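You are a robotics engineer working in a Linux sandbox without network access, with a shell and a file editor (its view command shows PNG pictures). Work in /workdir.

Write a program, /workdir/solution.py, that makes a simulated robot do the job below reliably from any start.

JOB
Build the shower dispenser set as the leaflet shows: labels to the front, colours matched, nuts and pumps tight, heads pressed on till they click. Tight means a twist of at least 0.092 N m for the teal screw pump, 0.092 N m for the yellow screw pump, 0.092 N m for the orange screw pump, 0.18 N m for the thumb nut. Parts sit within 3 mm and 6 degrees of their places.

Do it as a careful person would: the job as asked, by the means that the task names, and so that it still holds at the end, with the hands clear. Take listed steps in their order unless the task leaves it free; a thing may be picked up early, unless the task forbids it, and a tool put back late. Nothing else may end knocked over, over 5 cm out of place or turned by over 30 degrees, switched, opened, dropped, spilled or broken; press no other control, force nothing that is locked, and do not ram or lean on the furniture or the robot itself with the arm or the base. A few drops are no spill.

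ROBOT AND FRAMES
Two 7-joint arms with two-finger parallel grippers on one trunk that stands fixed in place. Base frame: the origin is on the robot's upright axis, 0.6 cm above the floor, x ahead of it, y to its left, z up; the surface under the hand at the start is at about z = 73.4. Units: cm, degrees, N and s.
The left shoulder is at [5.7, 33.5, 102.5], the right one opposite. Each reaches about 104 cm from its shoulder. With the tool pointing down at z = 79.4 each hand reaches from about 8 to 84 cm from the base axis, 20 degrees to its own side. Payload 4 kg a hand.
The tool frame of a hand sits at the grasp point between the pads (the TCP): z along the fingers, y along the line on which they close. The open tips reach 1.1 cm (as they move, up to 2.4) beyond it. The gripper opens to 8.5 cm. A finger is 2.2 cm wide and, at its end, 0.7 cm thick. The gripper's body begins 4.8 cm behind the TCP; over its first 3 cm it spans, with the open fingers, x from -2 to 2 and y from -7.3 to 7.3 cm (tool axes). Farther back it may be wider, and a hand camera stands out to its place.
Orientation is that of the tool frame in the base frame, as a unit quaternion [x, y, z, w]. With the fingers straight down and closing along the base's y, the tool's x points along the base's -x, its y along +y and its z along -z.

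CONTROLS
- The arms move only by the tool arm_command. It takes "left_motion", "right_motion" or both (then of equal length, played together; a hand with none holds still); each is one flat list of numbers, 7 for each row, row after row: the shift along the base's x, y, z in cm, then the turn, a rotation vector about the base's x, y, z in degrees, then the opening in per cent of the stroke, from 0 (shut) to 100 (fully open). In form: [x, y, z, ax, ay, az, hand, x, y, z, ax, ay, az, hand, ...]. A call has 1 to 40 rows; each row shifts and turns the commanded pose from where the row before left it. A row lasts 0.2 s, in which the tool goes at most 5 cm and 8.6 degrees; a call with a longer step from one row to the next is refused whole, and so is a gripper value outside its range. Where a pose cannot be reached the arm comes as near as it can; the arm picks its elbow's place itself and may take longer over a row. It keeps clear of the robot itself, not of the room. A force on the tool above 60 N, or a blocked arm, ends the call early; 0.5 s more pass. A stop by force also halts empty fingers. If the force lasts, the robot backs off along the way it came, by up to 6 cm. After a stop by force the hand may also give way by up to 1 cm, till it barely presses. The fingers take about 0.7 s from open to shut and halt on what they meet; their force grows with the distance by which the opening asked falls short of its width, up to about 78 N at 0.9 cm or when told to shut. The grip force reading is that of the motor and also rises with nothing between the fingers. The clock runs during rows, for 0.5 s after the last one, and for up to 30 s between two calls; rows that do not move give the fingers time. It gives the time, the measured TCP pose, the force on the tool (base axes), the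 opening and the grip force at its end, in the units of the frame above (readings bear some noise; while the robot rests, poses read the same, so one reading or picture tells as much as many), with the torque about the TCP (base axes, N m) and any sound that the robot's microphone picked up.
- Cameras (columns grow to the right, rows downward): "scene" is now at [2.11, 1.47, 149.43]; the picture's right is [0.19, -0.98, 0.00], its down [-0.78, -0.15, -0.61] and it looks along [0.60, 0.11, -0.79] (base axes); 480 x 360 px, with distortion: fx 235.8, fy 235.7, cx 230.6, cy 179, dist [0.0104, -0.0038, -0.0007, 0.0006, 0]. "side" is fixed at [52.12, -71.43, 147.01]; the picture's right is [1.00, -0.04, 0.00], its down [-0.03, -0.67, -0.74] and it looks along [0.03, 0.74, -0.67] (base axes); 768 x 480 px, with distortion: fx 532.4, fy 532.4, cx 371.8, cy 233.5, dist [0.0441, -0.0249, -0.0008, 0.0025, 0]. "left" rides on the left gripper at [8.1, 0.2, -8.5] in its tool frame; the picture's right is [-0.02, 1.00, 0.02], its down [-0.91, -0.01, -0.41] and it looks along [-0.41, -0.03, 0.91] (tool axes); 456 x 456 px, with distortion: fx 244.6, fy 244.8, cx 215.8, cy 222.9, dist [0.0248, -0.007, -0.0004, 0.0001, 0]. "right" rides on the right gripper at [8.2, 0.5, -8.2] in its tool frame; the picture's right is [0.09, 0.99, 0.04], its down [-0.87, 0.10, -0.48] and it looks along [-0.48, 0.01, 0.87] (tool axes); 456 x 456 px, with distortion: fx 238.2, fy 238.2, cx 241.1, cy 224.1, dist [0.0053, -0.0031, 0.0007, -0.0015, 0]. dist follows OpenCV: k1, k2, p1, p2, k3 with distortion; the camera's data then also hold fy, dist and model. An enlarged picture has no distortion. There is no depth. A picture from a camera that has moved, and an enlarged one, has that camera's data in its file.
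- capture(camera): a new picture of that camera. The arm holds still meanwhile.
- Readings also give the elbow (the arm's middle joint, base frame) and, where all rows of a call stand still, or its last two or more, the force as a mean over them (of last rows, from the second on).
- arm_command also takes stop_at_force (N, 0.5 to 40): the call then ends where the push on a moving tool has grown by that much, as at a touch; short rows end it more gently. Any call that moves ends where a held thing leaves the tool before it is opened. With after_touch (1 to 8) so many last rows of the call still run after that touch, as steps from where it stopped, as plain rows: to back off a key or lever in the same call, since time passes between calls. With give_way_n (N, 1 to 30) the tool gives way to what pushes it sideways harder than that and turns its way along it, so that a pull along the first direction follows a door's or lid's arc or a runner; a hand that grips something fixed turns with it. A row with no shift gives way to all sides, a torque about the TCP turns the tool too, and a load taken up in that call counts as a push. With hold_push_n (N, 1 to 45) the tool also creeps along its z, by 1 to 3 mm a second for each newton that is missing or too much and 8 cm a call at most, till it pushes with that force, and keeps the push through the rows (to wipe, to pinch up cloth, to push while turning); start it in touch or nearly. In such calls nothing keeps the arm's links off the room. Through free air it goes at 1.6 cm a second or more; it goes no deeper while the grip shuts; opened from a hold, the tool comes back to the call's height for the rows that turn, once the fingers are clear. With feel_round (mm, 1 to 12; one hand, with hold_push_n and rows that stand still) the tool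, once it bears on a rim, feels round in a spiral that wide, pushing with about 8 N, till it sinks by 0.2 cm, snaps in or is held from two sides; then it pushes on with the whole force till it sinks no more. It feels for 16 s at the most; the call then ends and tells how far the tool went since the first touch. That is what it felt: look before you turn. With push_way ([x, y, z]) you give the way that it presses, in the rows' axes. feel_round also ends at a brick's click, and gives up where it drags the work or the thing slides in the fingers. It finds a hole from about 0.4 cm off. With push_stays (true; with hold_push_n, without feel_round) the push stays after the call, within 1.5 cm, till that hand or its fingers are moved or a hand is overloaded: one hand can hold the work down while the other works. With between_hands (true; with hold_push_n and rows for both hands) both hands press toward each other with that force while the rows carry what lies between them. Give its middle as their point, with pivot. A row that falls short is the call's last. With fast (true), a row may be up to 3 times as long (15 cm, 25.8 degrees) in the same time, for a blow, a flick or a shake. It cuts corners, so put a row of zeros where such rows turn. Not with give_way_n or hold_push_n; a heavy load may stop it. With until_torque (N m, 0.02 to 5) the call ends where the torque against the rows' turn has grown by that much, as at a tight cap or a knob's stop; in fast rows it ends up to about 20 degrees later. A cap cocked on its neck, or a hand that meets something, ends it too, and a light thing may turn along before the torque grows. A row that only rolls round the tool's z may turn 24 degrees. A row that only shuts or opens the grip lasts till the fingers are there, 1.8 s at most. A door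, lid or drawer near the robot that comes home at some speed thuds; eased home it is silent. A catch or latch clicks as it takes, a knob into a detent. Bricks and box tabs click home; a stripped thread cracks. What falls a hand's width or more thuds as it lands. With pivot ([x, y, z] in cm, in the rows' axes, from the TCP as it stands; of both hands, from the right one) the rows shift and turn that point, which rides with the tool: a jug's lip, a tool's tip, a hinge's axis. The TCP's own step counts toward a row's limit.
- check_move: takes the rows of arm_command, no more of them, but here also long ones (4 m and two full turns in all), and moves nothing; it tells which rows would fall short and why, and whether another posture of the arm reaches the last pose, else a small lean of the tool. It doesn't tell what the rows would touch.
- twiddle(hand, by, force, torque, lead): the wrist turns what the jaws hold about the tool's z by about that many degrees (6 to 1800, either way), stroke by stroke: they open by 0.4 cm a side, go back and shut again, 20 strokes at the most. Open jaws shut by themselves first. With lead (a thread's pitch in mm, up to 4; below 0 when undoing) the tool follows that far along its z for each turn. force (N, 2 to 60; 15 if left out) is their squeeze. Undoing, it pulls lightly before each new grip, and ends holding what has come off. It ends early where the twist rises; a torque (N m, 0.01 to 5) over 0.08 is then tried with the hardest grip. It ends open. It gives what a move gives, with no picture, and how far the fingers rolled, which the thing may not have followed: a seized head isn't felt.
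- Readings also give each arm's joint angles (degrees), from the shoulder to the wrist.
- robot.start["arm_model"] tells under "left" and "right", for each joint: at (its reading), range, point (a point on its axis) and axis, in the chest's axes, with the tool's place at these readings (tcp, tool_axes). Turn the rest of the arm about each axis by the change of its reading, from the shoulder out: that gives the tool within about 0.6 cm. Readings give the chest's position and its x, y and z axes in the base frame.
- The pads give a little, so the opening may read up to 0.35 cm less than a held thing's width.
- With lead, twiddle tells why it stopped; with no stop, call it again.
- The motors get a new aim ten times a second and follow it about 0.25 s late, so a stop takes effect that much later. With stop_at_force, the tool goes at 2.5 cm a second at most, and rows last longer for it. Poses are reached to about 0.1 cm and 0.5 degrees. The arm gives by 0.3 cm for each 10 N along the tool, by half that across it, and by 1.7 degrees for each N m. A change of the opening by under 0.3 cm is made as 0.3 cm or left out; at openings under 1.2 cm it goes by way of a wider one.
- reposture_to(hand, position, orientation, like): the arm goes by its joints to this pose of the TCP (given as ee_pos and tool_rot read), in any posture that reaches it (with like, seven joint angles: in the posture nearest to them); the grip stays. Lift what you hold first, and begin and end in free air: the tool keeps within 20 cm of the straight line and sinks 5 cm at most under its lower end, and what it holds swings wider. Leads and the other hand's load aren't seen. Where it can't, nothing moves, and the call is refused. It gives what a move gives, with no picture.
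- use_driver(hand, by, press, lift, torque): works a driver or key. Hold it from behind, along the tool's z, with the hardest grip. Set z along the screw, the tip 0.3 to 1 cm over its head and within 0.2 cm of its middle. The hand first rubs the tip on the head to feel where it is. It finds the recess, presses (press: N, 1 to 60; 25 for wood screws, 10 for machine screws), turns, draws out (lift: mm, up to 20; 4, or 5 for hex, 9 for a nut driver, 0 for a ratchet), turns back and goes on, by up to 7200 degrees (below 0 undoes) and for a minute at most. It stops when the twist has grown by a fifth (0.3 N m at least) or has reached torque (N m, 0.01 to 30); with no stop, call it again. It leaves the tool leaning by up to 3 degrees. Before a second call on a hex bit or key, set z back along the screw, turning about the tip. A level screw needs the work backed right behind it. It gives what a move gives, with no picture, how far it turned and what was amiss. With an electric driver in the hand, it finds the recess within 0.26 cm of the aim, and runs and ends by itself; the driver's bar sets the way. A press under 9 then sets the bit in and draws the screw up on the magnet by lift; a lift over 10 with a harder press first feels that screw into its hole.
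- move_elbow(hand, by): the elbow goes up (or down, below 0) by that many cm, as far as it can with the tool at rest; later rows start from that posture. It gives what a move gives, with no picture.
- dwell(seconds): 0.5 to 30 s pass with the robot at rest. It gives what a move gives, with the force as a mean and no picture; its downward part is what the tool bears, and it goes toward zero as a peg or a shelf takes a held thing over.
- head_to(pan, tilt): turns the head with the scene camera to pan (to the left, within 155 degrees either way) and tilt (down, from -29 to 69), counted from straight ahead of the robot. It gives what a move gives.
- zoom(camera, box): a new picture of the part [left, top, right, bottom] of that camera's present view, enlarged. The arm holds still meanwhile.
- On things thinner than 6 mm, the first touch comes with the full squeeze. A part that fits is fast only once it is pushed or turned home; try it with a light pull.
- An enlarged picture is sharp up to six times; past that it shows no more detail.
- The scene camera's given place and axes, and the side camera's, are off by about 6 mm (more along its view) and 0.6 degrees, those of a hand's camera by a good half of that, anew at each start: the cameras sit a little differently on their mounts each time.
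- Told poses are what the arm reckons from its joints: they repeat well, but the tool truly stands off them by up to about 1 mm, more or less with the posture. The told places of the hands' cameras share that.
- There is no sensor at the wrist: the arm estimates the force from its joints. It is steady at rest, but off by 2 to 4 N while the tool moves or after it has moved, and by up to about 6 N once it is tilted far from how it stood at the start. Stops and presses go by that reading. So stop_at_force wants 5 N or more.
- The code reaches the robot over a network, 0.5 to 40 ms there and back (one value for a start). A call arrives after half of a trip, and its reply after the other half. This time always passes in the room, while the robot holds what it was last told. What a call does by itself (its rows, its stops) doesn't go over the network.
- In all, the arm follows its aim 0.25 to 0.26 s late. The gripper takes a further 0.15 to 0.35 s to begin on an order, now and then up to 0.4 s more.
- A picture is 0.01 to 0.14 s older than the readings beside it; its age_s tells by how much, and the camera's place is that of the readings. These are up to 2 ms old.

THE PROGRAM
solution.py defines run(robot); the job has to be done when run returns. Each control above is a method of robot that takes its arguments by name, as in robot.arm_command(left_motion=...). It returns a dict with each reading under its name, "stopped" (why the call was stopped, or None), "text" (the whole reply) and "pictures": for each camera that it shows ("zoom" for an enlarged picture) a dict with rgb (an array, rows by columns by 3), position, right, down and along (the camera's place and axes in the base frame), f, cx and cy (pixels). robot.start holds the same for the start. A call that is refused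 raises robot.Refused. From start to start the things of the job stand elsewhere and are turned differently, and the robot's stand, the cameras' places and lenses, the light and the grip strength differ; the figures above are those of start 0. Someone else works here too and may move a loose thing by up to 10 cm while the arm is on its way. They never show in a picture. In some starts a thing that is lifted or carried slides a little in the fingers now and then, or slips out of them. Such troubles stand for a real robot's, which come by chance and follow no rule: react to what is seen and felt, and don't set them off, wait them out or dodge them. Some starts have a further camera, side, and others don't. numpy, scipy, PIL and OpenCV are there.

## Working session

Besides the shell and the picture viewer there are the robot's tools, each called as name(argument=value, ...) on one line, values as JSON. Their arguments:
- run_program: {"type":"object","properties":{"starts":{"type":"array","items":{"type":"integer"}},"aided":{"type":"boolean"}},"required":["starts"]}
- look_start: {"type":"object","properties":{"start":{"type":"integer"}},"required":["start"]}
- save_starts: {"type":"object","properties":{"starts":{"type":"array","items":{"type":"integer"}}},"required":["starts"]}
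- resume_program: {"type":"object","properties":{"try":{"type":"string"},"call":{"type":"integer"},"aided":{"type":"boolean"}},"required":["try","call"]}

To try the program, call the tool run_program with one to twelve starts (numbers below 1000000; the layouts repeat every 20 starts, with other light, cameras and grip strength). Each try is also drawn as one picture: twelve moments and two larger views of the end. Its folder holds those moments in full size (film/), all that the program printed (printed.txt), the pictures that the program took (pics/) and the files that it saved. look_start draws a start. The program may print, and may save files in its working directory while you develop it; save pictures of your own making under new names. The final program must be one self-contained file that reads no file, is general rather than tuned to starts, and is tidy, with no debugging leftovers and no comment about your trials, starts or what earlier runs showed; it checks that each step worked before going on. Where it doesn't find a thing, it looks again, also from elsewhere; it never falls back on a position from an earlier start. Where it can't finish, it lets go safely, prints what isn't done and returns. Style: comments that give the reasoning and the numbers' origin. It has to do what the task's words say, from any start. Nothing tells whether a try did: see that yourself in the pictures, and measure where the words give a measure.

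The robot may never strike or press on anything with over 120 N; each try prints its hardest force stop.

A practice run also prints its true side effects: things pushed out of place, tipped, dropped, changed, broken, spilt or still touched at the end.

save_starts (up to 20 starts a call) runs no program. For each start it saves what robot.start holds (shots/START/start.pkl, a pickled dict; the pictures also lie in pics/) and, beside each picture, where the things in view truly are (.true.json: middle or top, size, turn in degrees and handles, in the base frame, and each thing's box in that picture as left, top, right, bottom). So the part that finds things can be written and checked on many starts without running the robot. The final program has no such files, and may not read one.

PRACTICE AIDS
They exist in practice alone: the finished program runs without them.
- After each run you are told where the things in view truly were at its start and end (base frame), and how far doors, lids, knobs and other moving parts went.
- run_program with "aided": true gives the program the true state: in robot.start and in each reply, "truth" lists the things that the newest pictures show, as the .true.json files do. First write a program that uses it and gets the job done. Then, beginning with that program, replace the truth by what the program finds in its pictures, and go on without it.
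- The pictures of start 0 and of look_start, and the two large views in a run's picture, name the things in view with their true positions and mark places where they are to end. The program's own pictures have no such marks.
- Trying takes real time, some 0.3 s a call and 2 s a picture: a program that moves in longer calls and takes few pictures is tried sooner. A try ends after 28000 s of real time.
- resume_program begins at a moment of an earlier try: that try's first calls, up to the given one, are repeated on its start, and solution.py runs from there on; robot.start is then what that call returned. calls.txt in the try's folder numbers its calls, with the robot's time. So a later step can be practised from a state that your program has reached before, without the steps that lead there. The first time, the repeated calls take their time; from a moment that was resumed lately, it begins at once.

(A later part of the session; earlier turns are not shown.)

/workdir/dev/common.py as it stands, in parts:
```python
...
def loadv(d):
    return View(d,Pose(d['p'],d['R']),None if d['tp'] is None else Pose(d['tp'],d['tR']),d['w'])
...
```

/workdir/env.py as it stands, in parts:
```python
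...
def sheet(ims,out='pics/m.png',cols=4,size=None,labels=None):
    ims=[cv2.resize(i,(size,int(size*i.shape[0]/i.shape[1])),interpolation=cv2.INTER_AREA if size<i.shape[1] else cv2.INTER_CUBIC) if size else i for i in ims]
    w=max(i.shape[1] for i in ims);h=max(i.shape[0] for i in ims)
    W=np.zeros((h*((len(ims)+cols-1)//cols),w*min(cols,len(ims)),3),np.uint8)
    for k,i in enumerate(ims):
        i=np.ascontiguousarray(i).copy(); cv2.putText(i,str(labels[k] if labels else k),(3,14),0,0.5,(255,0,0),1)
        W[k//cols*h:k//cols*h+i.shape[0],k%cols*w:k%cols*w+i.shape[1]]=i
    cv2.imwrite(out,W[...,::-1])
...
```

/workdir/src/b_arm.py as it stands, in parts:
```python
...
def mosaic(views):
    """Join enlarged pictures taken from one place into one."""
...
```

```bash
cd /workdir && cat src/f_plan.py
```

```text
# ---------------------------------------------------------------- the parts and the bench

@dataclasses.dataclass(eq=False)
class Kind:
    """How a kind of part is taken and put in; lengths are in its own frame."""
    shape: Shape
    period: float       # degrees after which it looks the same again; 0 if it is round
    holds: list         # ways to grip it: (point between the pads, tool yaws, width, height of the finger tips)
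    entry: float        # how far it travels down after it first meets its seat
    lift: float = 2.0   # how far it has to go straight up when it is taken
    drop: float = 0.0   # how far above its seat it is let go
    lead: float = 0.0   # of its thread, which begins `drop` above the seat
    tight: float = 0.0  # the twist that the job asks for, N m


ENDWISE, ANY_WAY = (0, 180), range(0, 360, 15)
# No finger fits between the dish and the pockets, so the dish is held by its front wall.
DISH = Kind(dish_shape(), 180, [((0, y, 0.95), ENDWISE, 0.29, 0.52) for y in (-1.985, 1.985)], 0.4)
# The grid ends nearly flush in the dish, whose walls guide it over the last few millimetres.
GRID = Kind(grid_shape(), 180, [((0, 0, 1.05), ENDWISE, 3.44, 0.72)], 1.0, drop=0.5)
FLASK = Kind(flask_shape(), 360, [((0, 0, 7.3), (0, 90, 180, 270), 4.4, 6.0), ((0, 0, 10.0), ANY_WAY, 2.33, 9.15)], 2.6)
# The bar is held where the finger tips can pass between two flasks.
BAR = Kind(bar_shape(), 180, [((x, 0, 0.25), ENDWISE, 3.84, -0.25) for x in (-PITCH / 2, PITCH / 2)], 1.9)
NUT = Kind(nut_shape(), 0, [((0, 0, 0.7), ANY_WAY, 2.38, 0.2)], 1.05, drop=0.6, lead=0.1, tight=0.18)
PUMP = Kind(pump_shape(), 0, [((0, 0, 0.9), ANY_WAY, 2.86, 0.25)], TUBE + 1.3, lift=TUBE + 1.0,
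            drop=0.75, lead=0.3, tight=0.092)
HEAD = Kind(head_shape(), 360, [((0, 0, 1.0), (90, 270, 70, 110, 250, 290), 2.1, 0.25)], 0.9)

FINGER_ROOM = 2.0       # cm by which the fingers are opened wider than what they are to take
HEADROOM = 17.5         # cm over the table: the finished set, the tallest loose thing, is about 15 cm high


@dataclasses.dataclass(eq=False)
class Part:
    name: str
    kind: Kind
    paint: str
    body: Body = None
    fitted: bool = False    # it sits in the stand and moves with it


@dataclasses.dataclass
class Grasp:
    arm: Arm
    tool: Pose
    width: float
    cost: float = 0.0
    goal: Pose = None


def pinch_pose(point, yaw, lean, depth, width):
    """The tool pose that has the point between the pads and the lowest finger corner `depth` under it.

    The tool leans about its closing line; a pad's corners have a radius of 0.5 cm, 0.6 cm off its middle.
    """
    axes = tool_pose(point, yaw, -lean * heading(yaw + 90))
    sine, cosine = abs(np.sin(np.radians(lean))), np.cos(np.radians(lean))
    return axes.moved(((depth - 0.6 * sine - 0.5 * (1 - cosine)) / cosine - tip_reach(width)) * axes.R[:, 2])


def grasps_of(kind, body, leans):
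    """All ways to grip the body: (rank of the hold, lean, tool pose in the body's frame, width)."""
    for (point, yaws, width, tips), lean in itertools.product(kind.holds, leans):
        for yaw in yaws:
            tool = pinch_pose(body.size * np.array(point), yaw, lean, body.size * (point[2] - tips), body.size * width)
            yield float(width != kind.holds[0][2]), lean, tool, body.size * width


def strain(arm, poses):
    """A cost that grows as these poses come near the arm's limits; infinite beyond them."""
    if not all(arm.can_reach(pose) for pose in poses):
        return np.inf
    return max(0, 3 - min(map(arm.slack, poses))) / 6 + max(0, abs(arm.roll(poses[0]) - 180) - 110) / 40


class Bench:
    """Where everything is believed to be, and what that leaves free for the arms."""

    def __init__(self, arms, parts):
        self.arms, self.parts = arms, parts
        self.table = None       # its height
        self.top = None         # an outline within which there surely is table
        self.stand = None
        self.others = {}        # the rack, the leaflet and whatever else is in the way

    def bodies(self, but=()):
        known = [self.stand, *self.others.values(), *(part.body for part in self.parts)]
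        return [body for body in known if body is not None and body not in but]

    def move_stand(self, stand):
        for part in self.parts:
            if part.fitted:
                part.body = part.body.at(stand.pose @ self.stand.pose.inv() @ part.body.pose)
        self.stand = stand

    def clearance(self, tools, width, load=None, but=()):
        """For each tool pose, the least gap (5 cm at most) of the hand and its load to the things around."""
        balls = hand_balls(round(width, 1))
        if load is not None:
            edges = load.shape.samples[::8]
            balls = np.vstack([balls, np.column_stack([load(edges[:, :3]), abs(edges[:, 9])])])
        centres = np.array([tool(balls[:, :3]) for tool in tools])
        radii = np.broadcast_to(balls[:, 3], centres.shape[:2])
        # Only the finger tips and the load may come near the table.
        gaps = np.where(radii > 0.8, centres[..., 2] - radii - self.table, 5.0)
        for body in self.bodies(but):
            corners = body.corners
            near = np.maximum(corners.min(0) - centres, centres - corners.max(0)).max(2) < radii + 5
            if near.any():
                gaps[near] = np.minimum(gaps[near], body.distance(centres[near]) - radii[near])
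        return np.minimum(gaps.min(1), 5.0)

    def cruising(self, arm, pose, extra=0.0):
        """The pose raised till the fingers and their load pass over every loose thing."""
        hang = 2.6 if arm.load is None else max(2.6, pose.p[2] - pose(arm.load.corners)[:, 2].min())
        return arm.drawn_in(pose.at_height(max(pose.p[2], self.table + HEADROOM + hang + extra)))

    def route(self, arm, end):
        """Poses that take the arm up, across and down to the end pose, with as much room as can be had."""
        start, best = arm.pose, (-np.inf, None)
        for extra, detour in sorted(itertools.product((0, 5, 10, 16), (0, -10, 10, -20)), key=lambda o: o[0] + abs(o[1])):
            first, last = self.cruising(arm, start, extra), self.cruising(arm, end, extra)
            way = [first, last, end]
            if detour:
                across = list(arm.legs(way))[1]
                middle = across[len(across) // 2]
                way.insert(1, middle.moved(detour * heading(bearing(arm.wrist(middle)))))
            way = [b for a, b in zip([start] + way, way) if norm(step_between(a, b)) > 0.01] or [end]
            path = [pose for leg in arm.legs(way, 2.5) for pose in leg]
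            gaps = self.clearance(path, arm.width, arm.load)
            places = np.array([pose.p for pose in path])
            wanted = np.minimum(2.5, np.minimum(gaps[0] + norm(places - start.p) / 8, gaps[-1] + norm(places - end.p) / 8))
            room = min((gaps - wanted).min(), min(map(arm.slack, path)))
            if room > -0.6:
                return way
            if gaps.min() > min(0.5, gaps[0] - 0.1, gaps[-1] - 0.1):
                best = max(best, (room, way), key=lambda option: option[0])
        if best[1] is None:
            raise Setback(f"the {arm.side} arm has no free way")
        return best[1]

    def cramping(self, tool, width, lift, but):
        """A cost for lack of room round a grasp and on the way up from it; infinite if there is none."""
        gap = self.clearance([tool, tool.raised(lift / 2), tool.raised(lift)], width, but=but).min()
        return np.inf if gap < 0.02 else max(0, 1.5 - gap)

    def plan(self, part, goals, entry, arms=None, leans=(0, 7, -7, 14, -14, 21, -21, 28, -28, 36, -36, 44, -44)):
        """The easiest grasp with which one arm can take the part and bring it to one of the goals, or None."""
        kind, body, options = part.kind, part.body, []
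        for arm in arms or self.arms:
            for rank, lean, hold, width in grasps_of(kind, body, leans):
                tool = body.pose @ hold
                cost = 1.5 * rank + bool(lean) + abs(lean) / 10 + strain(arm, [tool, tool.raised(kind.lift + 1)])
                for goal in goals if cost < np.inf else ():
                    there = goal @ hold
                    options.append(Grasp(arm, tool, width, cost + strain(arm, [there, there.raised(entry + 1.5)]), goal))
        best = Grasp(None, None, 0, np.inf)
        for option in sorted(options, key=lambda option: option.cost):
            if option.cost >= best.cost - 0.1:
                break
            there = (option.goal @ body.pose.inv() @ option.tool).raised(kind.drop)
            option.cost += self.cramping(there, option.width + 0.3, entry + 1, [body])
            if option.cost < best.cost:
                option.cost += 2 * self.cramping(option.tool, option.width + FINGER_ROOM, 8, [body])
                best = min(best, option, key=lambda option: option.cost)
        return best if best.arm else None

    def free_places(self, part):
        """Poses at which the part could be set down within both arms' reach, the roomiest first."""
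        body, found = part.body, []
        low, high = body.shape.corners.min(0), body.shape.corners.max(0)
        base = body.size * lattice(np.linspace(low[0], high[0], 9), np.linspace(low[1], high[1], 3), [0.5])
        for x, y in itertools.product(range(24, 76, 3), range(-36, 37, 3)):
            reach = min(arm.slack(tool_pose((x, y, self.table + 20), 0)) for arm in self.arms)
            for yaw in range(0, part.kind.period, 45) or [0] if reach > -3 else ():
                pose = upright((x, y, self.table), yaw)
                if all(cv2.pointPolygonTest(self.top, corner[:2].tolist(), True) > 1 for corner in body.at(pose).corners):
                    found.append((pose, min(reach, 6) / 3))
        if not found:
            return []
        points = np.vstack([pose(base) for pose, _ in found])
        gaps = np.min([other.distance(points) for other in self.bodies([body])], 0).reshape(len(found), -1).min(1)
        merit = np.minimum(gaps, 6) + [reach for _, reach in found]
        return [found[k][0] for k in np.argsort(-merit, kind="stable") if gaps[k] > 1.5]

    def plan_relay(self, part, goals):
        """A grasp that takes the part to a free place, from which it can then go to a goal; or None."""
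        options = []
        for place in self.free_places(part)[:40]:
            first = self.plan(part, [place], 1.0)
            if first:
                body, part.body = part.body, part.body.at(place)
                second, part.body = self.plan(part, goals, part.kind.entry), body
                if second:
                    first.cost += second.cost
                    options.append(first)
            if len(options) == 6:
                break
        return min(options, key=lambda option: option.cost, default=None)

    def plan_screwing(self, part, at_hand):
        """The grasp at the start of a stroke round the part's axis, and the stroke's angle."""
        body, (point, _, width, tips) = part.body, part.kind.holds[0]
        axis, width, options = body.pose.p + body.size * point[2] * UP, body.size * width, []
        for lean, arm in itertools.product((0, -4, -8, -12, -17, -23), self.arms):
            behind = bearing(axis - arm.shoulder)
            tools = [pinch_pose(axis, behind + roll, lean, body.size * (point[2] - tips), width) for roll in range(310, 49, -10)]
            good = (self.clearance(tools, width + 1.0, but=[body]) > 0.1) & [arm.can_reach(t.raised(2)) for t in tools]
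            for is_good, run in itertools.groupby(zip(good, tools), key=lambda pair: pair[0]):
                run = [tool for _, tool in run]
                if is_good and len(run) > 4:
                    cost = bool(lean) + abs(lean) / 10 + 30 / len(run) + 0.5 * (arm is not at_hand)
                    options.append((Grasp(arm, run[0], width, cost + max(0, 1 - arm.slack(run[0]))), 10 * (len(run) - 1)))
        if not options:
            raise Setback("neither arm has room to turn it")
        return min(options, key=lambda option: option[0].cost)
```

```bash
cd /workdir && cat src/g_job.py
```

```text
# ---------------------------------------------------------------- the job

COLOURS = ("teal", "yellow", "orange")


class Job:
    def __init__(self, robot):
        self.link = Link(robot)
        self.arms = [Arm(self.link, side) for side in ("left", "right")]
        parts = [Part("drip dish", DISH, "white"), Part("bamboo grid", GRID, "wood"), Part("lock bar", BAR, "grey"),
                 Part("first thumb nut", NUT, "brass"), Part("second thumb nut", NUT, "brass")]
        parts += [Part(f"{colour} {name}", kind, colour)
                  for name, kind in (("flask", FLASK), ("pump", PUMP), ("head", HEAD)) for colour in COLOURS]
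        self.parts = {part.name: part for part in parts}
        self.bench = Bench(self.arms, parts)

    def park(self, arm):
        if norm(arm.pose.p - arm.rest.p) > 2:
            arm.move(*self.bench.route(arm, arm.rest))

    def travel(self, arm, pose):
        for other in self.arms:
            if other is not arm:
                self.park(other)
        arm.move(*self.bench.route(arm, pose))

    def calibrate(self, arm):
        width = arm.width
        views = [arm.photo(arm.pose(lattice((-1.7, 1.7), side * (width / 2 + np.array([-0.7, 1.3])),
                                            tip_reach(width) + np.array([-4.3, 0.5])))).from_tool() for side in (-1, 1)]
        pads, share = align(Body(pads_shape(width), Pose()), views, [0.8] * 6 + [0])
        if share < 0.65:
            raise Setback(f"the {arm.side} camera does not see its fingers")
        arm.correction = arm.correction @ views[0].pose.inv() @ pads.pose.inv() @ views[0].pose

    def screened(self, view, body, arm=None):
        view = copy.copy(view)
        view.screens = self.bench.bodies([body])
        if view.tool is not None:
            view.screens.append(Body(hand_shape(view.width), view.tool))
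            if arm is not None and arm.load is not None and body is not arm.load:
                view.screens.append(arm.load.at(view.tool @ arm.load.pose))
        return view

    def viewpoints(self, point, offset):
        """Clear tool poses with the camera `offset` cm to the side of the point: (arm, pose, bearing of the camera)."""
        for arm, yaw in itertools.product(self.arms, range(0, 360, 20)):
            pose = tool_pose(point + (arm.mount.p[0] - offset) * heading(yaw), yaw).at_height(self.bench.table + HEADROOM + 2.6)
            if arm.can_reach(pose) and self.bench.clearance([pose], arm.width)[0] > 3:
                yield arm, pose, yaw + 180

    def measure_stand(self):
        bench = self.bench
        stand = bench.stand
        options = [o for offset in (18, 10, 2) for o in self.viewpoints(stand.pose.p, offset)]
        arm = max(self.arms, key=lambda arm: sum(o[0] is arm for o in options))
        options = [o for o in options if o[0] is arm]
        eyes = np.array([pose(arm.mount.p) for _, pose, _ in options])
        chosen = [np.argmin(norm(eyes - stand([0, -20, 30])))]
        for _ in range(2):
            chosen.append(np.argmax(np.min([norm(eyes - eyes[k]) for k in chosen], 0)))
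        views = []
        for k in sorted(chosen, key=lambda k: abs(arm.roll(options[k][1]) - arm.roll_now)):
            self.travel(arm, options[k][1])
            for side in (-1, 1):
                half = np.vstack([lattice((0, 14 * side), (-7, 7), [0]), [[13 * side, ROW_Y, STUD_TOP + 1]]])
                views.append(self.screened(arm.photo(stand(half)), stand))
        stand, share = align(stand, views, [1.5, 1.5, 1.2, 0, 0, 4, 0.06])
        stand, share = align(stand, views, [.2, .2, .2, 0, 0, 1, 0.01])
        bench.stand, bench.table = stand, stand.pose.p[2]
        return views

    def look(self, arm, part, doubt, degrees):
        body = part.body
        region = around(body, doubt)
        if part.kind is PUMP:
            region[:, 2] = np.maximum(region[:, 2], body.pose.p[2])
        view = self.screened(arm.photo(region), body)
        return view, align(body, [view], [doubt, doubt, 0.3 * (part.kind is BAR), 0, 0, degrees * bool(part.kind.period), 0])

    def pick(self, part, grasp):
        bench, arm = self.bench, grasp.arm
        hold = part.body.pose.inv() @ grasp.tool
        arm.opening = STROKE
        self.travel(arm, bench.cruising(arm, grasp.tool))
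        high, (part.body, share) = self.look(arm, part, 2.0, 10)
        if share < 0.4:
            raise Setback("not seen high")
        tool = part.body.pose @ hold
        over = part.body.corners[:, 2].max() + 2.6 - tool.p[2]
        arm.move(arm.drawn_in(tool.raised(over + 0.5)))
        low, (part.body, share) = self.look(arm, part, 0.5, 3)
        if share < 0.4:
            raise Setback("not seen low")
        tool = part.body.pose @ hold
        arm.grip(grasp.width + FINGER_ROOM)
        arm.settle(arm.drawn_in(tool.raised(over)), 0.1)
        if not arm.feel_to(tool, 0.5):
            raise Setback("touched")
        arm.settle(tool, 0.06)
        arm.grip(0)
        if abs(arm.width - grasp.width) > 0.25:
            raise Setback(f"missed {arm.width}")
        arm.load, part.body = part.body.at(arm.pose.inv() @ part.body.pose), None
        if not arm.feel_to(arm.pose.raised(part.kind.lift), 0.5, 15):
            raise Setback("it did not come up")

    def see_load(self, arm, kind):
        load = arm.load
        view = self.screened(arm.photo(arm.pose(around(load, 0.8))), load).from_tool()
        still, share = align(load, [view], [0.2, 0.2, 0.05, 1, 2, 2 * bool(kind.period), 0], [0, 0, 1.5])
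        slid, slid_share = align(load, [view], [1.2, 0.1, 1.2, 1, 20, 2 * bool(kind.period), 0], [0, 0, 1.5])
        arm.load = slid if slid_share > share + 0.08 else still

    def see_stand(self, arm):
        stand = self.bench.stand
        view = self.screened(arm.photo(), stand, arm)
        stand, share = align(stand, [view], [0.3, 0.3, 0, 0, 0, 0, 0])
        if share < 0.35:
            raise Setback("stand not seen")
        self.bench.move_stand(stand)

    def seat_pose(self, seat):
        stand = self.bench.stand
        return Pose(stand(seat.p), stand.pose.R @ seat.R)

    def let_go(self, arm, part, by=0.9):
        part.body, arm.load = arm.load.at(arm.pose @ arm.load.pose), None
        arm.grip(max(arm.width + by, 1.3))

    def withdraw(self, arm, body):
        arm.feel_to(arm.drawn_in(arm.pose.at_height(body.corners[:, 2].max() + 3.5)), 0.5, 15)

    def set_down(self, arm, part, place):
        aim = lambda: place @ arm.load.pose.inv()
        self.travel(arm, aim().raised(2.5))
        self.see_load(arm, part.kind)
        arm.move(aim().raised(1.0), step=1)
        arm.feel_to(aim().raised(0.05), 0.15, 6)
        self.let_go(arm, part, 1.5)
        self.withdraw(arm, part.body)

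    def fetch(self, part, seats):
        bench, goals = self.bench, [self.seat_pose(seat) for seat in seats]
        grasp = bench.plan(part, goals, part.kind.entry)
        if part.kind is not PUMP and (grasp is None or grasp.cost > 4):
            relay = bench.plan_relay(part, goals)
            if relay and (grasp is None or relay.cost + 3 < grasp.cost):
                print("relay", relay.arm.side, relay.cost, relay.goal.p, grasp and grasp.cost)
                self.pick(part, relay)
                self.set_down(relay.arm, part, relay.goal)
                grasp = bench.plan(part, goals, part.kind.entry)
        if grasp is None:
            raise Setback("no plan")
        print("plan", part.name, grasp.arm.side, "cost %.1f w %.1f" % (grasp.cost, grasp.width), "lean %.0f" % norm(yaw_and_lean(grasp.tool)[1]))
        self.pick(part, grasp)
        return grasp.arm, seats[goals.index(grasp.goal)]

    def install(self, part, place):
        kind = part.kind
        arm, seat = self.fetch(part, [upright(place, yaw) for yaw in range(0, 360, kind.period or 30)])
        size = arm.load.size
        aim = lambda: self.seat_pose(seat) @ arm.load.pose.inv()
        self.travel(arm, aim().raised(size * kind.entry + 1.5))
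        self.see_load(arm, kind)
        self.see_stand(arm)
        arm.move(aim().raised(size * kind.entry + 0.4), step=1)
        arm.settle(aim().raised(size * kind.entry + 0.4))
        if kind is PUMP:
            arm.feel_to(aim().raised(2.5), 0.5)
            arm.settle(aim().raised(2.5))
        if kind is HEAD:
            self.press_on(arm, aim())
        else:
            free = arm.feel_to(aim().raised(size * kind.drop + (-0.3 if kind.lead else 0.03)), 0.12, 6)
            print(part.name, free, step_between(aim(), arm.pose), arm.reading("contact_force"))
        self.let_go(arm, part, 0.5 if kind is GRID else 0.9)
        part.fitted = True
        if kind.lead:
            part.body = part.body.at(self.seat_pose(seat).raised(size * kind.drop))
            arm = self.screw(part, arm, self.seat_pose(seat))
        self.withdraw(arm, part.body)
        self.check(arm, part, seat)

    def press_on(self, arm, aim):
        arm.feel_to(aim, 0.1, 5)
        print("head touches", step_between(aim, arm.pose))
        start, sent, clicked = arm.pose.p, np.zeros(3), False
        while not clicked and arm.reading("contact_force")[2] < 44 and sent[2] > -6:
            shift = np.r_[aim.p[:2] - arm.pose.p[:2], -0.4]
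            reply = arm.send([np.r_[shift, 0, 0, 0] / 2] * 2)
            sent, clicked = sent + shift, "snap" in reply.get("heard", "")
        print("head", clicked, step_between(aim, arm.pose), arm.reading("contact_force"))
        arm.send([np.r_[arm.pose.p - start - sent, 0, 0, 0] / 5] * 5)
        print("eased", step_between(aim, arm.pose), arm.reading("contact_force"))

    def screw(self, part, at_hand, home):
        kind, size = part.kind, part.body.size
        grasp, stroke = self.bench.plan_screwing(part, at_hand)
        arm, tool = grasp.arm, grasp.tool
        print("screw", arm.side, stroke, yaw_and_lean(tool))
        if arm is at_hand and norm(yaw_and_lean(tool)[1]) + norm(yaw_and_lean(arm.pose)[1]) < 3:
            arm.move(tool)
        else:
            self.withdraw(at_hand, part.body)
            arm.opening = grasp.width + 1.2
            self.travel(arm, arm.drawn_in(tool.at_height(part.body.corners[:, 2].max() + 3)))
            arm.feel_to(tool)
        travel, turned, idle = size * kind.drop, 0.0, []
        sunk = lambda angle: min(travel, size * kind.lead * angle / 360)
        while turned < 360 * (kind.drop / kind.lead + 3):
            arm.settle(tool.raised(-sunk(turned)), 0.06, 2)
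            idle.append(arm.reading("moment")[2])
            arm.grip(grasp.width - 0.35)
            axis = home.p if norm(yaw_and_lean(tool)[1]) > 1 else arm.pose.p
            went = -arm.swivel(axis, -stroke, sunk(turned) - sunk(turned + stroke), until_torque=0.3)
            turned += went
            print("   stroke %.0f turned %.0f" % (went, turned), "M %.2f idle %.2f" % (arm.reading("moment")[2], idle[-1]), arm.reading("contact_force"), arm.pose.p - tool.p, arm.width, arm.reading("gripper_force"))
            tight = False
            if went < stroke - 5 or arm.reading("moment")[2] - np.mean(idle) > 0.2 or turned > 360 * kind.drop / kind.lead:
                if went > stroke - 30:
                    arm.grip(grasp.width + 0.8)
                    went -= arm.swivel(axis, 30)
                    idle.append(arm.reading("moment")[2])
                arm.grip(0)
                twists = []
                while len(twists) < 15 and not tight:
                    went -= arm.swivel(axis, -2)
                    twists.append(arm.reading("moment")[2] - np.mean(idle))
                    tight = twists[-1] > kind.tight + 0.3 or sum(twists[-6:]) / 6 > kind.tight + 0.1
                print("   twists", np.array(twists))
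            arm.grip(grasp.width + 0.8)
            if tight:
                part.body = part.body.at(home)
                return arm
            arm.swivel(axis, went)
        raise Setback("it does not get tight")

    def check(self, arm, part, seat):
        bench = self.bench
        part.body = part.body.at(self.seat_pose(seat))
        arm.opening = STROKE
        arm.move(bench.cruising(arm, arm.pose))
        eye, wide, close = arm.pose(arm.mount.p), [], []
        second = max((pose for offset in (10, 2) for other, pose, _ in self.viewpoints(part.body.pose.p, offset) if other is arm),
                     key=lambda pose: min(norm(pose(arm.mount.p) - eye), 12) - abs(arm.roll(pose) - arm.roll_now) / 100, default=None)
        for pose in (None, second):
            if pose:
                self.travel(arm, pose)
            wide.append(self.screened(arm.photo(around(bench.stand, 0.5)), bench.stand))
            close.append(self.screened(arm.photo(around(part.body, 1.0)), part.body))
        body, share = align(part.body, close, [0.4, 0.4, 0.6, 3, 3, 4 * bool(part.kind.period), 0])
        stand, share = align(bench.stand, wide, [0.5, 0.5, 0, 0, 0, 3, 0])
        bench.move_stand(stand)
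        print("check", part.name, step_between(self.seat_pose(seat), body.pose))

    def steps(self):
        yield "drip dish", (0, DISH_Y, PLATE)
        yield "bamboo grid", (0, DISH_Y, PLATE + DISH_FLOOR)
        row = list(zip(COLOURS, (-PITCH, 0, PITCH)))
        yield from ((f"{colour} flask", (x, ROW_Y, PLATE)) for colour, x in row)
        yield "lock bar", (0, ROW_Y, BAR_SEAT)
        yield "first thumb nut", (-POST_X, ROW_Y, BAR_SEAT + BAR_THICK)
        yield "second thumb nut", (POST_X, ROW_Y, BAR_SEAT + BAR_THICK)
        yield from ((f"{colour} pump", (x, ROW_Y, PUMP_SEAT)) for colour, x in row)
        yield from ((f"{colour} head", (x, ROW_Y, HEAD_SEAT)) for colour, x in row)


def around(body, margin):
    return np.vstack([body.corners + margin * way for way in np.vstack([np.eye(3), -np.eye(3)])])
```

```bash
cd /workdir && cat dev/common.py dev/aid.py dev/log.py dev/x1.py dev/cap1.py env.py mont.py t7.py; ls runs shots; ls shots/0 shots/0/pics
```

```text
import pickle, time
def dumpv(v):
    return dict(rgb=v.rgb,f=v.f,cx=v.centre[0],cy=v.centre[1],p=v.pose.p,R=v.pose.R,tp=None if v.tool is None else v.tool.p,tR=None if v.tool is None else v.tool.R,w=v.width)
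def loadv(d):
    return View(d,Pose(d['p'],d['R']),None if d['tp'] is None else Pose(d['tp'],d['tR']),d['w'])
def cube(c,r):
    return np.array(c)+np.array(list(itertools.product((-1,1),repeat=3)))*r

import sys
NAMES={'drip dish':'drip dish','bamboo drip grid':'bamboo grid','lock bar':'lock bar','shampoo refill flask':'teal flask','conditioner refill flask':'yellow flask','shower gel refill flask':'orange flask'}
for c in COLOURS: NAMES[c+' screw pump']=c+' pump'; NAMES[c+' pump head']=c+' head'
def tpose(t):
    p=upright([*t['centre'][:2],t['foot_top_z'][0]],t['yaw'])
    if 'head' in t['name']: p=p@Pose([0,(t['size'][1]-t['size'][0])/2,0])
    if 'screw' in t['name']: p=p.raised(t['size'][2]*(1-3.29/11.8))
    return p
def seed(job,truth):
    st=[t for t in truth if 'stand' in t['name']][0]; size=st['size'][0]/25.14
    job.bench.stand=Body(stand_shape(),tpose(st),size); job.bench.table=st['foot_top_z'][0]
    nuts=['first thumb nut','second thumb nut']; seen=[]
    for t in truth:
        if t['name']=='thumb nut' and t['centre'] not in seen and nuts: n=nuts.pop(0); seen.append(t['centre'])
        elif t['name'] in NAMES: n=NAMES[t['name']]
        else: continue
        job.parts[n].body=Body(job.parts[n].kind.shape,tpose(t),size)
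    P=np.array([job.parts[c+' pump'].body.pose.p for c in COLOURS])
    job.bench.others['rack']=Body(rack_shape(),upright([*P.mean(0)[:2],job.bench.table],bearing(P[1]-P[0])),size)
    job.bench.top=cv2.convexHull(np.vstack([b.corners for b in job.bench.bodies()])[:,:2].astype(np.float32))

np.set_printoptions(precision=2,suppress=True,linewidth=200)
_align=align; _N=[0]; _CALLS=[0]
def _draw(v,b):
    k=2 if v.rgb.shape[1]<700 else 1
    im=cv2.resize((255*(v.rgb/255.)**0.75).astype(np.uint8),None,fx=k,fy=k,interpolation=cv2.INTER_CUBIC)
    _,pix,_,w=b.trace(v,v.screens)
    for p in pix[w>0]: cv2.circle(im,tuple(int(x) for x in np.round(((p+.5)*k-.5)*16)),20,(255,0,0),-1,cv2.LINE_AA,4)
    return im
def align(body,views,doubt,pivot=None,paint=None):
    import sys
    t=time.process_time(); b,q=_align(body,views,doubt,pivot,paint)
    who=sys._getframe(1).f_code.co_name
    if views[0].tool is None: return b,q
    _N[0]+=1
    print('   fit%03d %s q=%.2f'%(_N[0],who,q),'d',step_between(body.pose,b.pose),'at',b.pose.p,'yaw %.1f size %.3f %.1fs'%(b.pose.yaw,b.size,time.process_time()-t))
    cv2.imwrite('fit%03d.jpg'%_N[0],np.hstack([_draw(v,b) for v in views])[...,::-1])
    return b,q
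_call=Link.call
VERBOSE=[False]
def _logged(self,name,**a):
    r=_call(self,name,**a); _CALLS[0]+=1
    if name not in('zoom','capture'):
        odd=[l for l in r['text'].split('\n') if not l.startswith(('t:','left_','right_','chest','head pan','left joints allow','right joints allow'))]
        side=a.get('hand') or ('left' if 'left_motion' in a else 'right')
        if odd or VERBOSE[0]: print('   #%d t=%.0f %s'%(_CALLS[0],r.get('t',0),name),{k:v for k,v in a.items() if 'motion' not in k},side[0],r.get(side+'_ee_pos'),'F',r.get(side+'_contact_force'),'M',r.get(side+'_moment'),'w',r.get(side+'_grip_width'),r.get(side+'_gripper_force'),' | '.join(odd).replace("the force on the tool changed by as much as was asked; the commanded pose now lies on the row's line, as far along as the tool got",'force'))
    return r
Link.call=_logged
def save(job,tag):
    b=job.bench; f=lambda x:None if x is None else (x.pose.p,x.pose.R,x.size)
    pickle.dump(dict(top=b.top,table=b.table,stand=f(b.stand),others={k:f(v) for k,v in b.others.items()},parts={p.name:(f(p.body),p.fitted) for p in b.parts},
      arms=[(a.correction.p,a.correction.R,a.told_mount.p,a.told_mount.R,a.opening,f(a.load)) for a in job.arms],now={k:v for k,v in job.link.robot.start.items()},calls=_CALLS[0]),open(f'state_{tag}.pkl','wb'))
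    print('== saved',tag,'call',_CALLS[0],'t',job.link.now['t'])
def restore(robot,path):
    d=pickle.load(open(path,'rb')); now=dict(robot.start)
    robot.start.update(d['now']); job=Job(robot); job.link.now.update({k:v for k,v in now.items() if k!='pictures'})
    g=lambda sh,x:None if x is None else Body(sh,Pose(x[0],x[1]),x[2])
    b=job.bench; b.table=d['table']; b.top=d.get('top'); b.stand=g(stand_shape(),d['stand']); b.others={k:g(globals()[k+'_shape'](),v) for k,v in d['others'].items()}
    for p in b.parts: p.body=g(p.kind.shape,d['parts'][p.name][0]); p.fitted=d['parts'][p.name][1]
    held=[p for p in b.parts if p.body is None]
    for a,x in zip(job.arms,d['arms']):
        a.correction=Pose(x[0],x[1]); a.told_mount=Pose(x[2],x[3]); a.opening=x[4]; a.load=None if x[5] is None else g(held[0].kind.shape,x[5])
    _CALLS[0]=d['calls']
    return job
def show(job,arm,tag,pt,r=2.5):
    v=arm.photo(cube(pt,r)); cv2.imwrite(tag+'.jpg',v.rgb[...,::-1])
    for t in job.link.now.get('truth',[]):
        if norm(np.array(t['centre'][:2])-pt[:2])<1.6 or 'stand' in t['name']: print('      ',tag,t['name'],t['centre'],t['yaw'],t['tilt'],t['foot_top_z'])
def tr(job,arm,pt,name):
    arm.photo(cube(pt,2.5))
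    return [(t['centre'],t['yaw'],t['tilt']) for t in job.link.now.get('truth',[]) if name in t['name'] and norm(np.array(t['centre'][:2])-pt[:2])<2]
def quiet():
    import sys
    sys.stdout=open('log.txt','w',buffering=1)
def say(*a):
    import sys
    print(*a); print(*a,file=sys.__stderr__)
def run(robot):
    t0=time.time(); quiet()
    job=Job(robot); P=job.parts; truth=list(robot.start['truth'])
    job.link.call('head_to',pan=10,tilt=56)
    for a in job.arms:
        a.move(a.pose.at_height(104),a.rest); job.calibrate(a)
    truth+=job.link.call('capture',camera='scene')['truth']
    seed(job,truth)
    job.measure_stand(); save(job,'stand')
    try:
        for name,place in job.steps():
            job.install(P[name],place); save(job,name.replace(' ','_'))
        for a in job.arms: job.park(a)
    except Setback as e:
        say('SETBACK',name,e)
    say(time.time()-t0)
def run(robot):
    link=Link(robot); arms=[Arm(link,'left'),Arm(link,'right')]
    out={'truth':list(robot.start['truth']),'over':[],'fing':{}}
    for a in arms:
        vs=[]
        for k in range(2):
            z=tip_reach(a.width)
            for s in (1,-1):
                vs.append(dumpv(a.photo(a.pose(cube([0,s*(a.width/2+0.3),z-1.9],np.array([1.7,1.0,2.4]))))))
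            if k==0: a.move(a.pose.at_height(104),tool_pose([20,a.sign*68,102],a.sign*120))
        out['fing'][a.side]=vs
    link.call('head_to',pan=10,tilt=56)
    for y0 in (80,170):
        for x0 in (45,165,285):
            q=link.call('zoom',camera='scene',box=[x0,y0,x0+136,y0+102])
            out['truth']+=q['truth']
            q=q['pictures']['zoom']
            out['over'].append(dumpv(View(q,told_pose(q))))
    pickle.dump(out,open('cap.pkl','wb'))
import glob,sys
for _f in sorted(glob.glob('/workdir/src/*.py'))+['/workdir/dev/common.py']:
    exec(compile(open(_f).read(),_f,'exec'))
def sheet(ims,out='pics/m.png',cols=4,size=None,labels=None):
    ims=[cv2.resize(i,(size,int(size*i.shape[0]/i.shape[1])),interpolation=cv2.INTER_AREA if size<i.shape[1] else cv2.INTER_CUBIC) if size else i for i in ims]
    w=max(i.shape[1] for i in ims);h=max(i.shape[0] for i in ims)
    W=np.zeros((h*((len(ims)+cols-1)//cols),w*min(cols,len(ims)),3),np.uint8)
    for k,i in enumerate(ims):
        i=np.ascontiguousarray(i).copy(); cv2.putText(i,str(labels[k] if labels else k),(3,14),0,0.5,(255,0,0),1)
        W[k//cols*h:k//cols*h+i.shape[0],k%cols*w:k%cols*w+i.shape[1]]=i
    cv2.imwrite(out,W[...,::-1])
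def gam(i,g=0.6): return (255*(i/255.)**g).astype(np.uint8)
np.set_printoptions(precision=3,suppress=True,linewidth=170)
import sys,glob
from PIL import Image, ImageDraw
def mont(files,out,cols=3,size=None):
    ims=[Image.open(f).convert('RGB') for f in files]
    if size: ims=[i.resize((size,int(size*i.height/i.width)),Image.LANCZOS) for i in ims]
    w=max(i.width for i in ims);h=max(i.height for i in ims)
    W=Image.new('RGB',(w*min(cols,len(ims)),h*((len(ims)+cols-1)//cols)))
    for k,i in enumerate(ims):
        ImageDraw.Draw(i).text((3,3),files[k].split('/')[-1],fill=(255,0,0))
        W.paste(i,(k%cols*w,k//cols*h))
    W.save(out)
if __name__=='__main__':
    mont(sys.argv[4:],sys.argv[1],int(sys.argv[2]),int(sys.argv[3]) or None)
from env import *
exec(open('dev/aid.py').read())
import collections
S=collections.defaultdict(list)
for f in sorted(glob.glob('runs/00[68]*/cap.pkl')):
    d=pickle.load(open(f,'rb')); V=mosaic([loadv(x) for x in d['over']])
    T={(t['name'],tuple(t['centre'])):t for t in d['truth']}.values()
    print(f,V.rgb.shape,round(V.f),[(t['name'],t['centre'],t['size'],t['yaw']) for t in T if t['name'] not in NAMES and t['name'] not in('thumb nut','dispenser stand','pump rack')])
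    hsv=cv2.cvtColor(V.rgb.astype(np.float32)/255,cv2.COLOR_RGB2HSV)
    st=[t for t in T if 'stand' in t['name']][0]; size=st['size'][0]/25.14
    for t in T:
        n=NAMES.get(t['name'],t['name']); k=n.split()[-1]
        if k+'_shape' not in globals(): continue
        b,q=align(Body(globals()[k+'_shape'](),tpose(t),size),[V],[2,2,0,0,0,2,0])
        c=np.median(sample(V.rgb.astype(np.float32),V.project(b(b.shape.core))),0)
        S[n].append([*cv2.cvtColor(c[None,None]/255,cv2.COLOR_RGB2HSV)[0,0],q])
for n,v in S.items(): print('%-16s'%n,np.min(v,0),np.median(v,0),np.max(v,0))
runs:
002_start0
003_start0
004_start14
006_start0
006_start15
007_start15
008_start0
008_start1
008_start2
008_start3
008_start4
008_start5
008_start6
008_start7
008_start8
008_start9
009_start14
010_start14
011_start14
012_start14
013_start14
014_start14
015_start14
016_start0
016_start14
016_start17
016_start3

shots:
0
1
10
11
12
13
14
15
16
17
18
19
2
20
21
22
3
4
40
41
5
6
7
8
9
shots/0:
pics
start.pkl

shots/0/pics:
000_left.json
000_left.png
000_left.true.json
000_right.json
000_right.png
000_right.true.json
000_scene.json
000_scene.png
000_scene.true.json
000_side.json
000_side.png
000_side.true.json
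```

View /workdir/start0/pics/000_side.png

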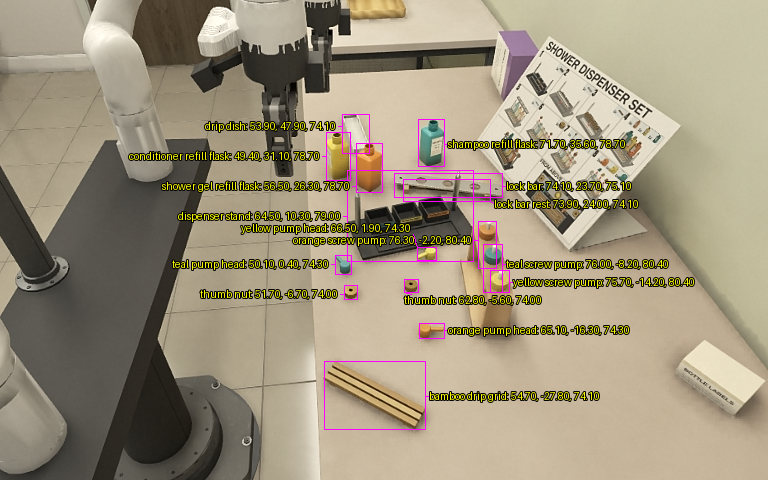

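```bash
cd /workdir && cat > t10.py <<'E'
from env import *
ims=[];L=[]
for f in sorted(glob.glob('runs/00[68]*/cap.pkl')):
    d=pickle.load(open(f,'rb')); V=mosaic([loadv(x) for x in d['over']]); ims.append(V.rgb); L.append(f); print(f,V.rgb.shape,V.f)
sheet(ims[1:7],'pics/m.png',2,900,L[1:7]); sheet(ims[7:],'pics/m2.png',2,900,L[7:])
cv2.imwrite('pics/one.png',ims[3][...,::-1])
E
python t10.py
```

```text
runs/006_start0/cap.pkl (656, 1193, 3) 704.7
runs/006_start15/cap.pkl (652, 1175, 3) 642.8
runs/008_start0/cap.pkl (673, 1319, 3) 828.6
runs/008_start1/cap.pkl (672, 1320, 3) 807.3
runs/008_start2/cap.pkl (672, 1313, 3) 817.4
runs/008_start3/cap.pkl (672, 1318, 3) 882.2
runs/008_start4/cap.pkl (668, 1304, 3) 830.5
runs/008_start5/cap.pkl (672, 1319, 3) 765.0
runs/008_start6/cap.pkl (672, 1314, 3) 808.1
runs/008_start7/cap.pkl (671, 1314, 3) 872.9
runs/008_start8/cap.pkl (673, 1318, 3) 801.9
runs/008_start9/cap.pkl (669, 1308, 3) 664.2
```

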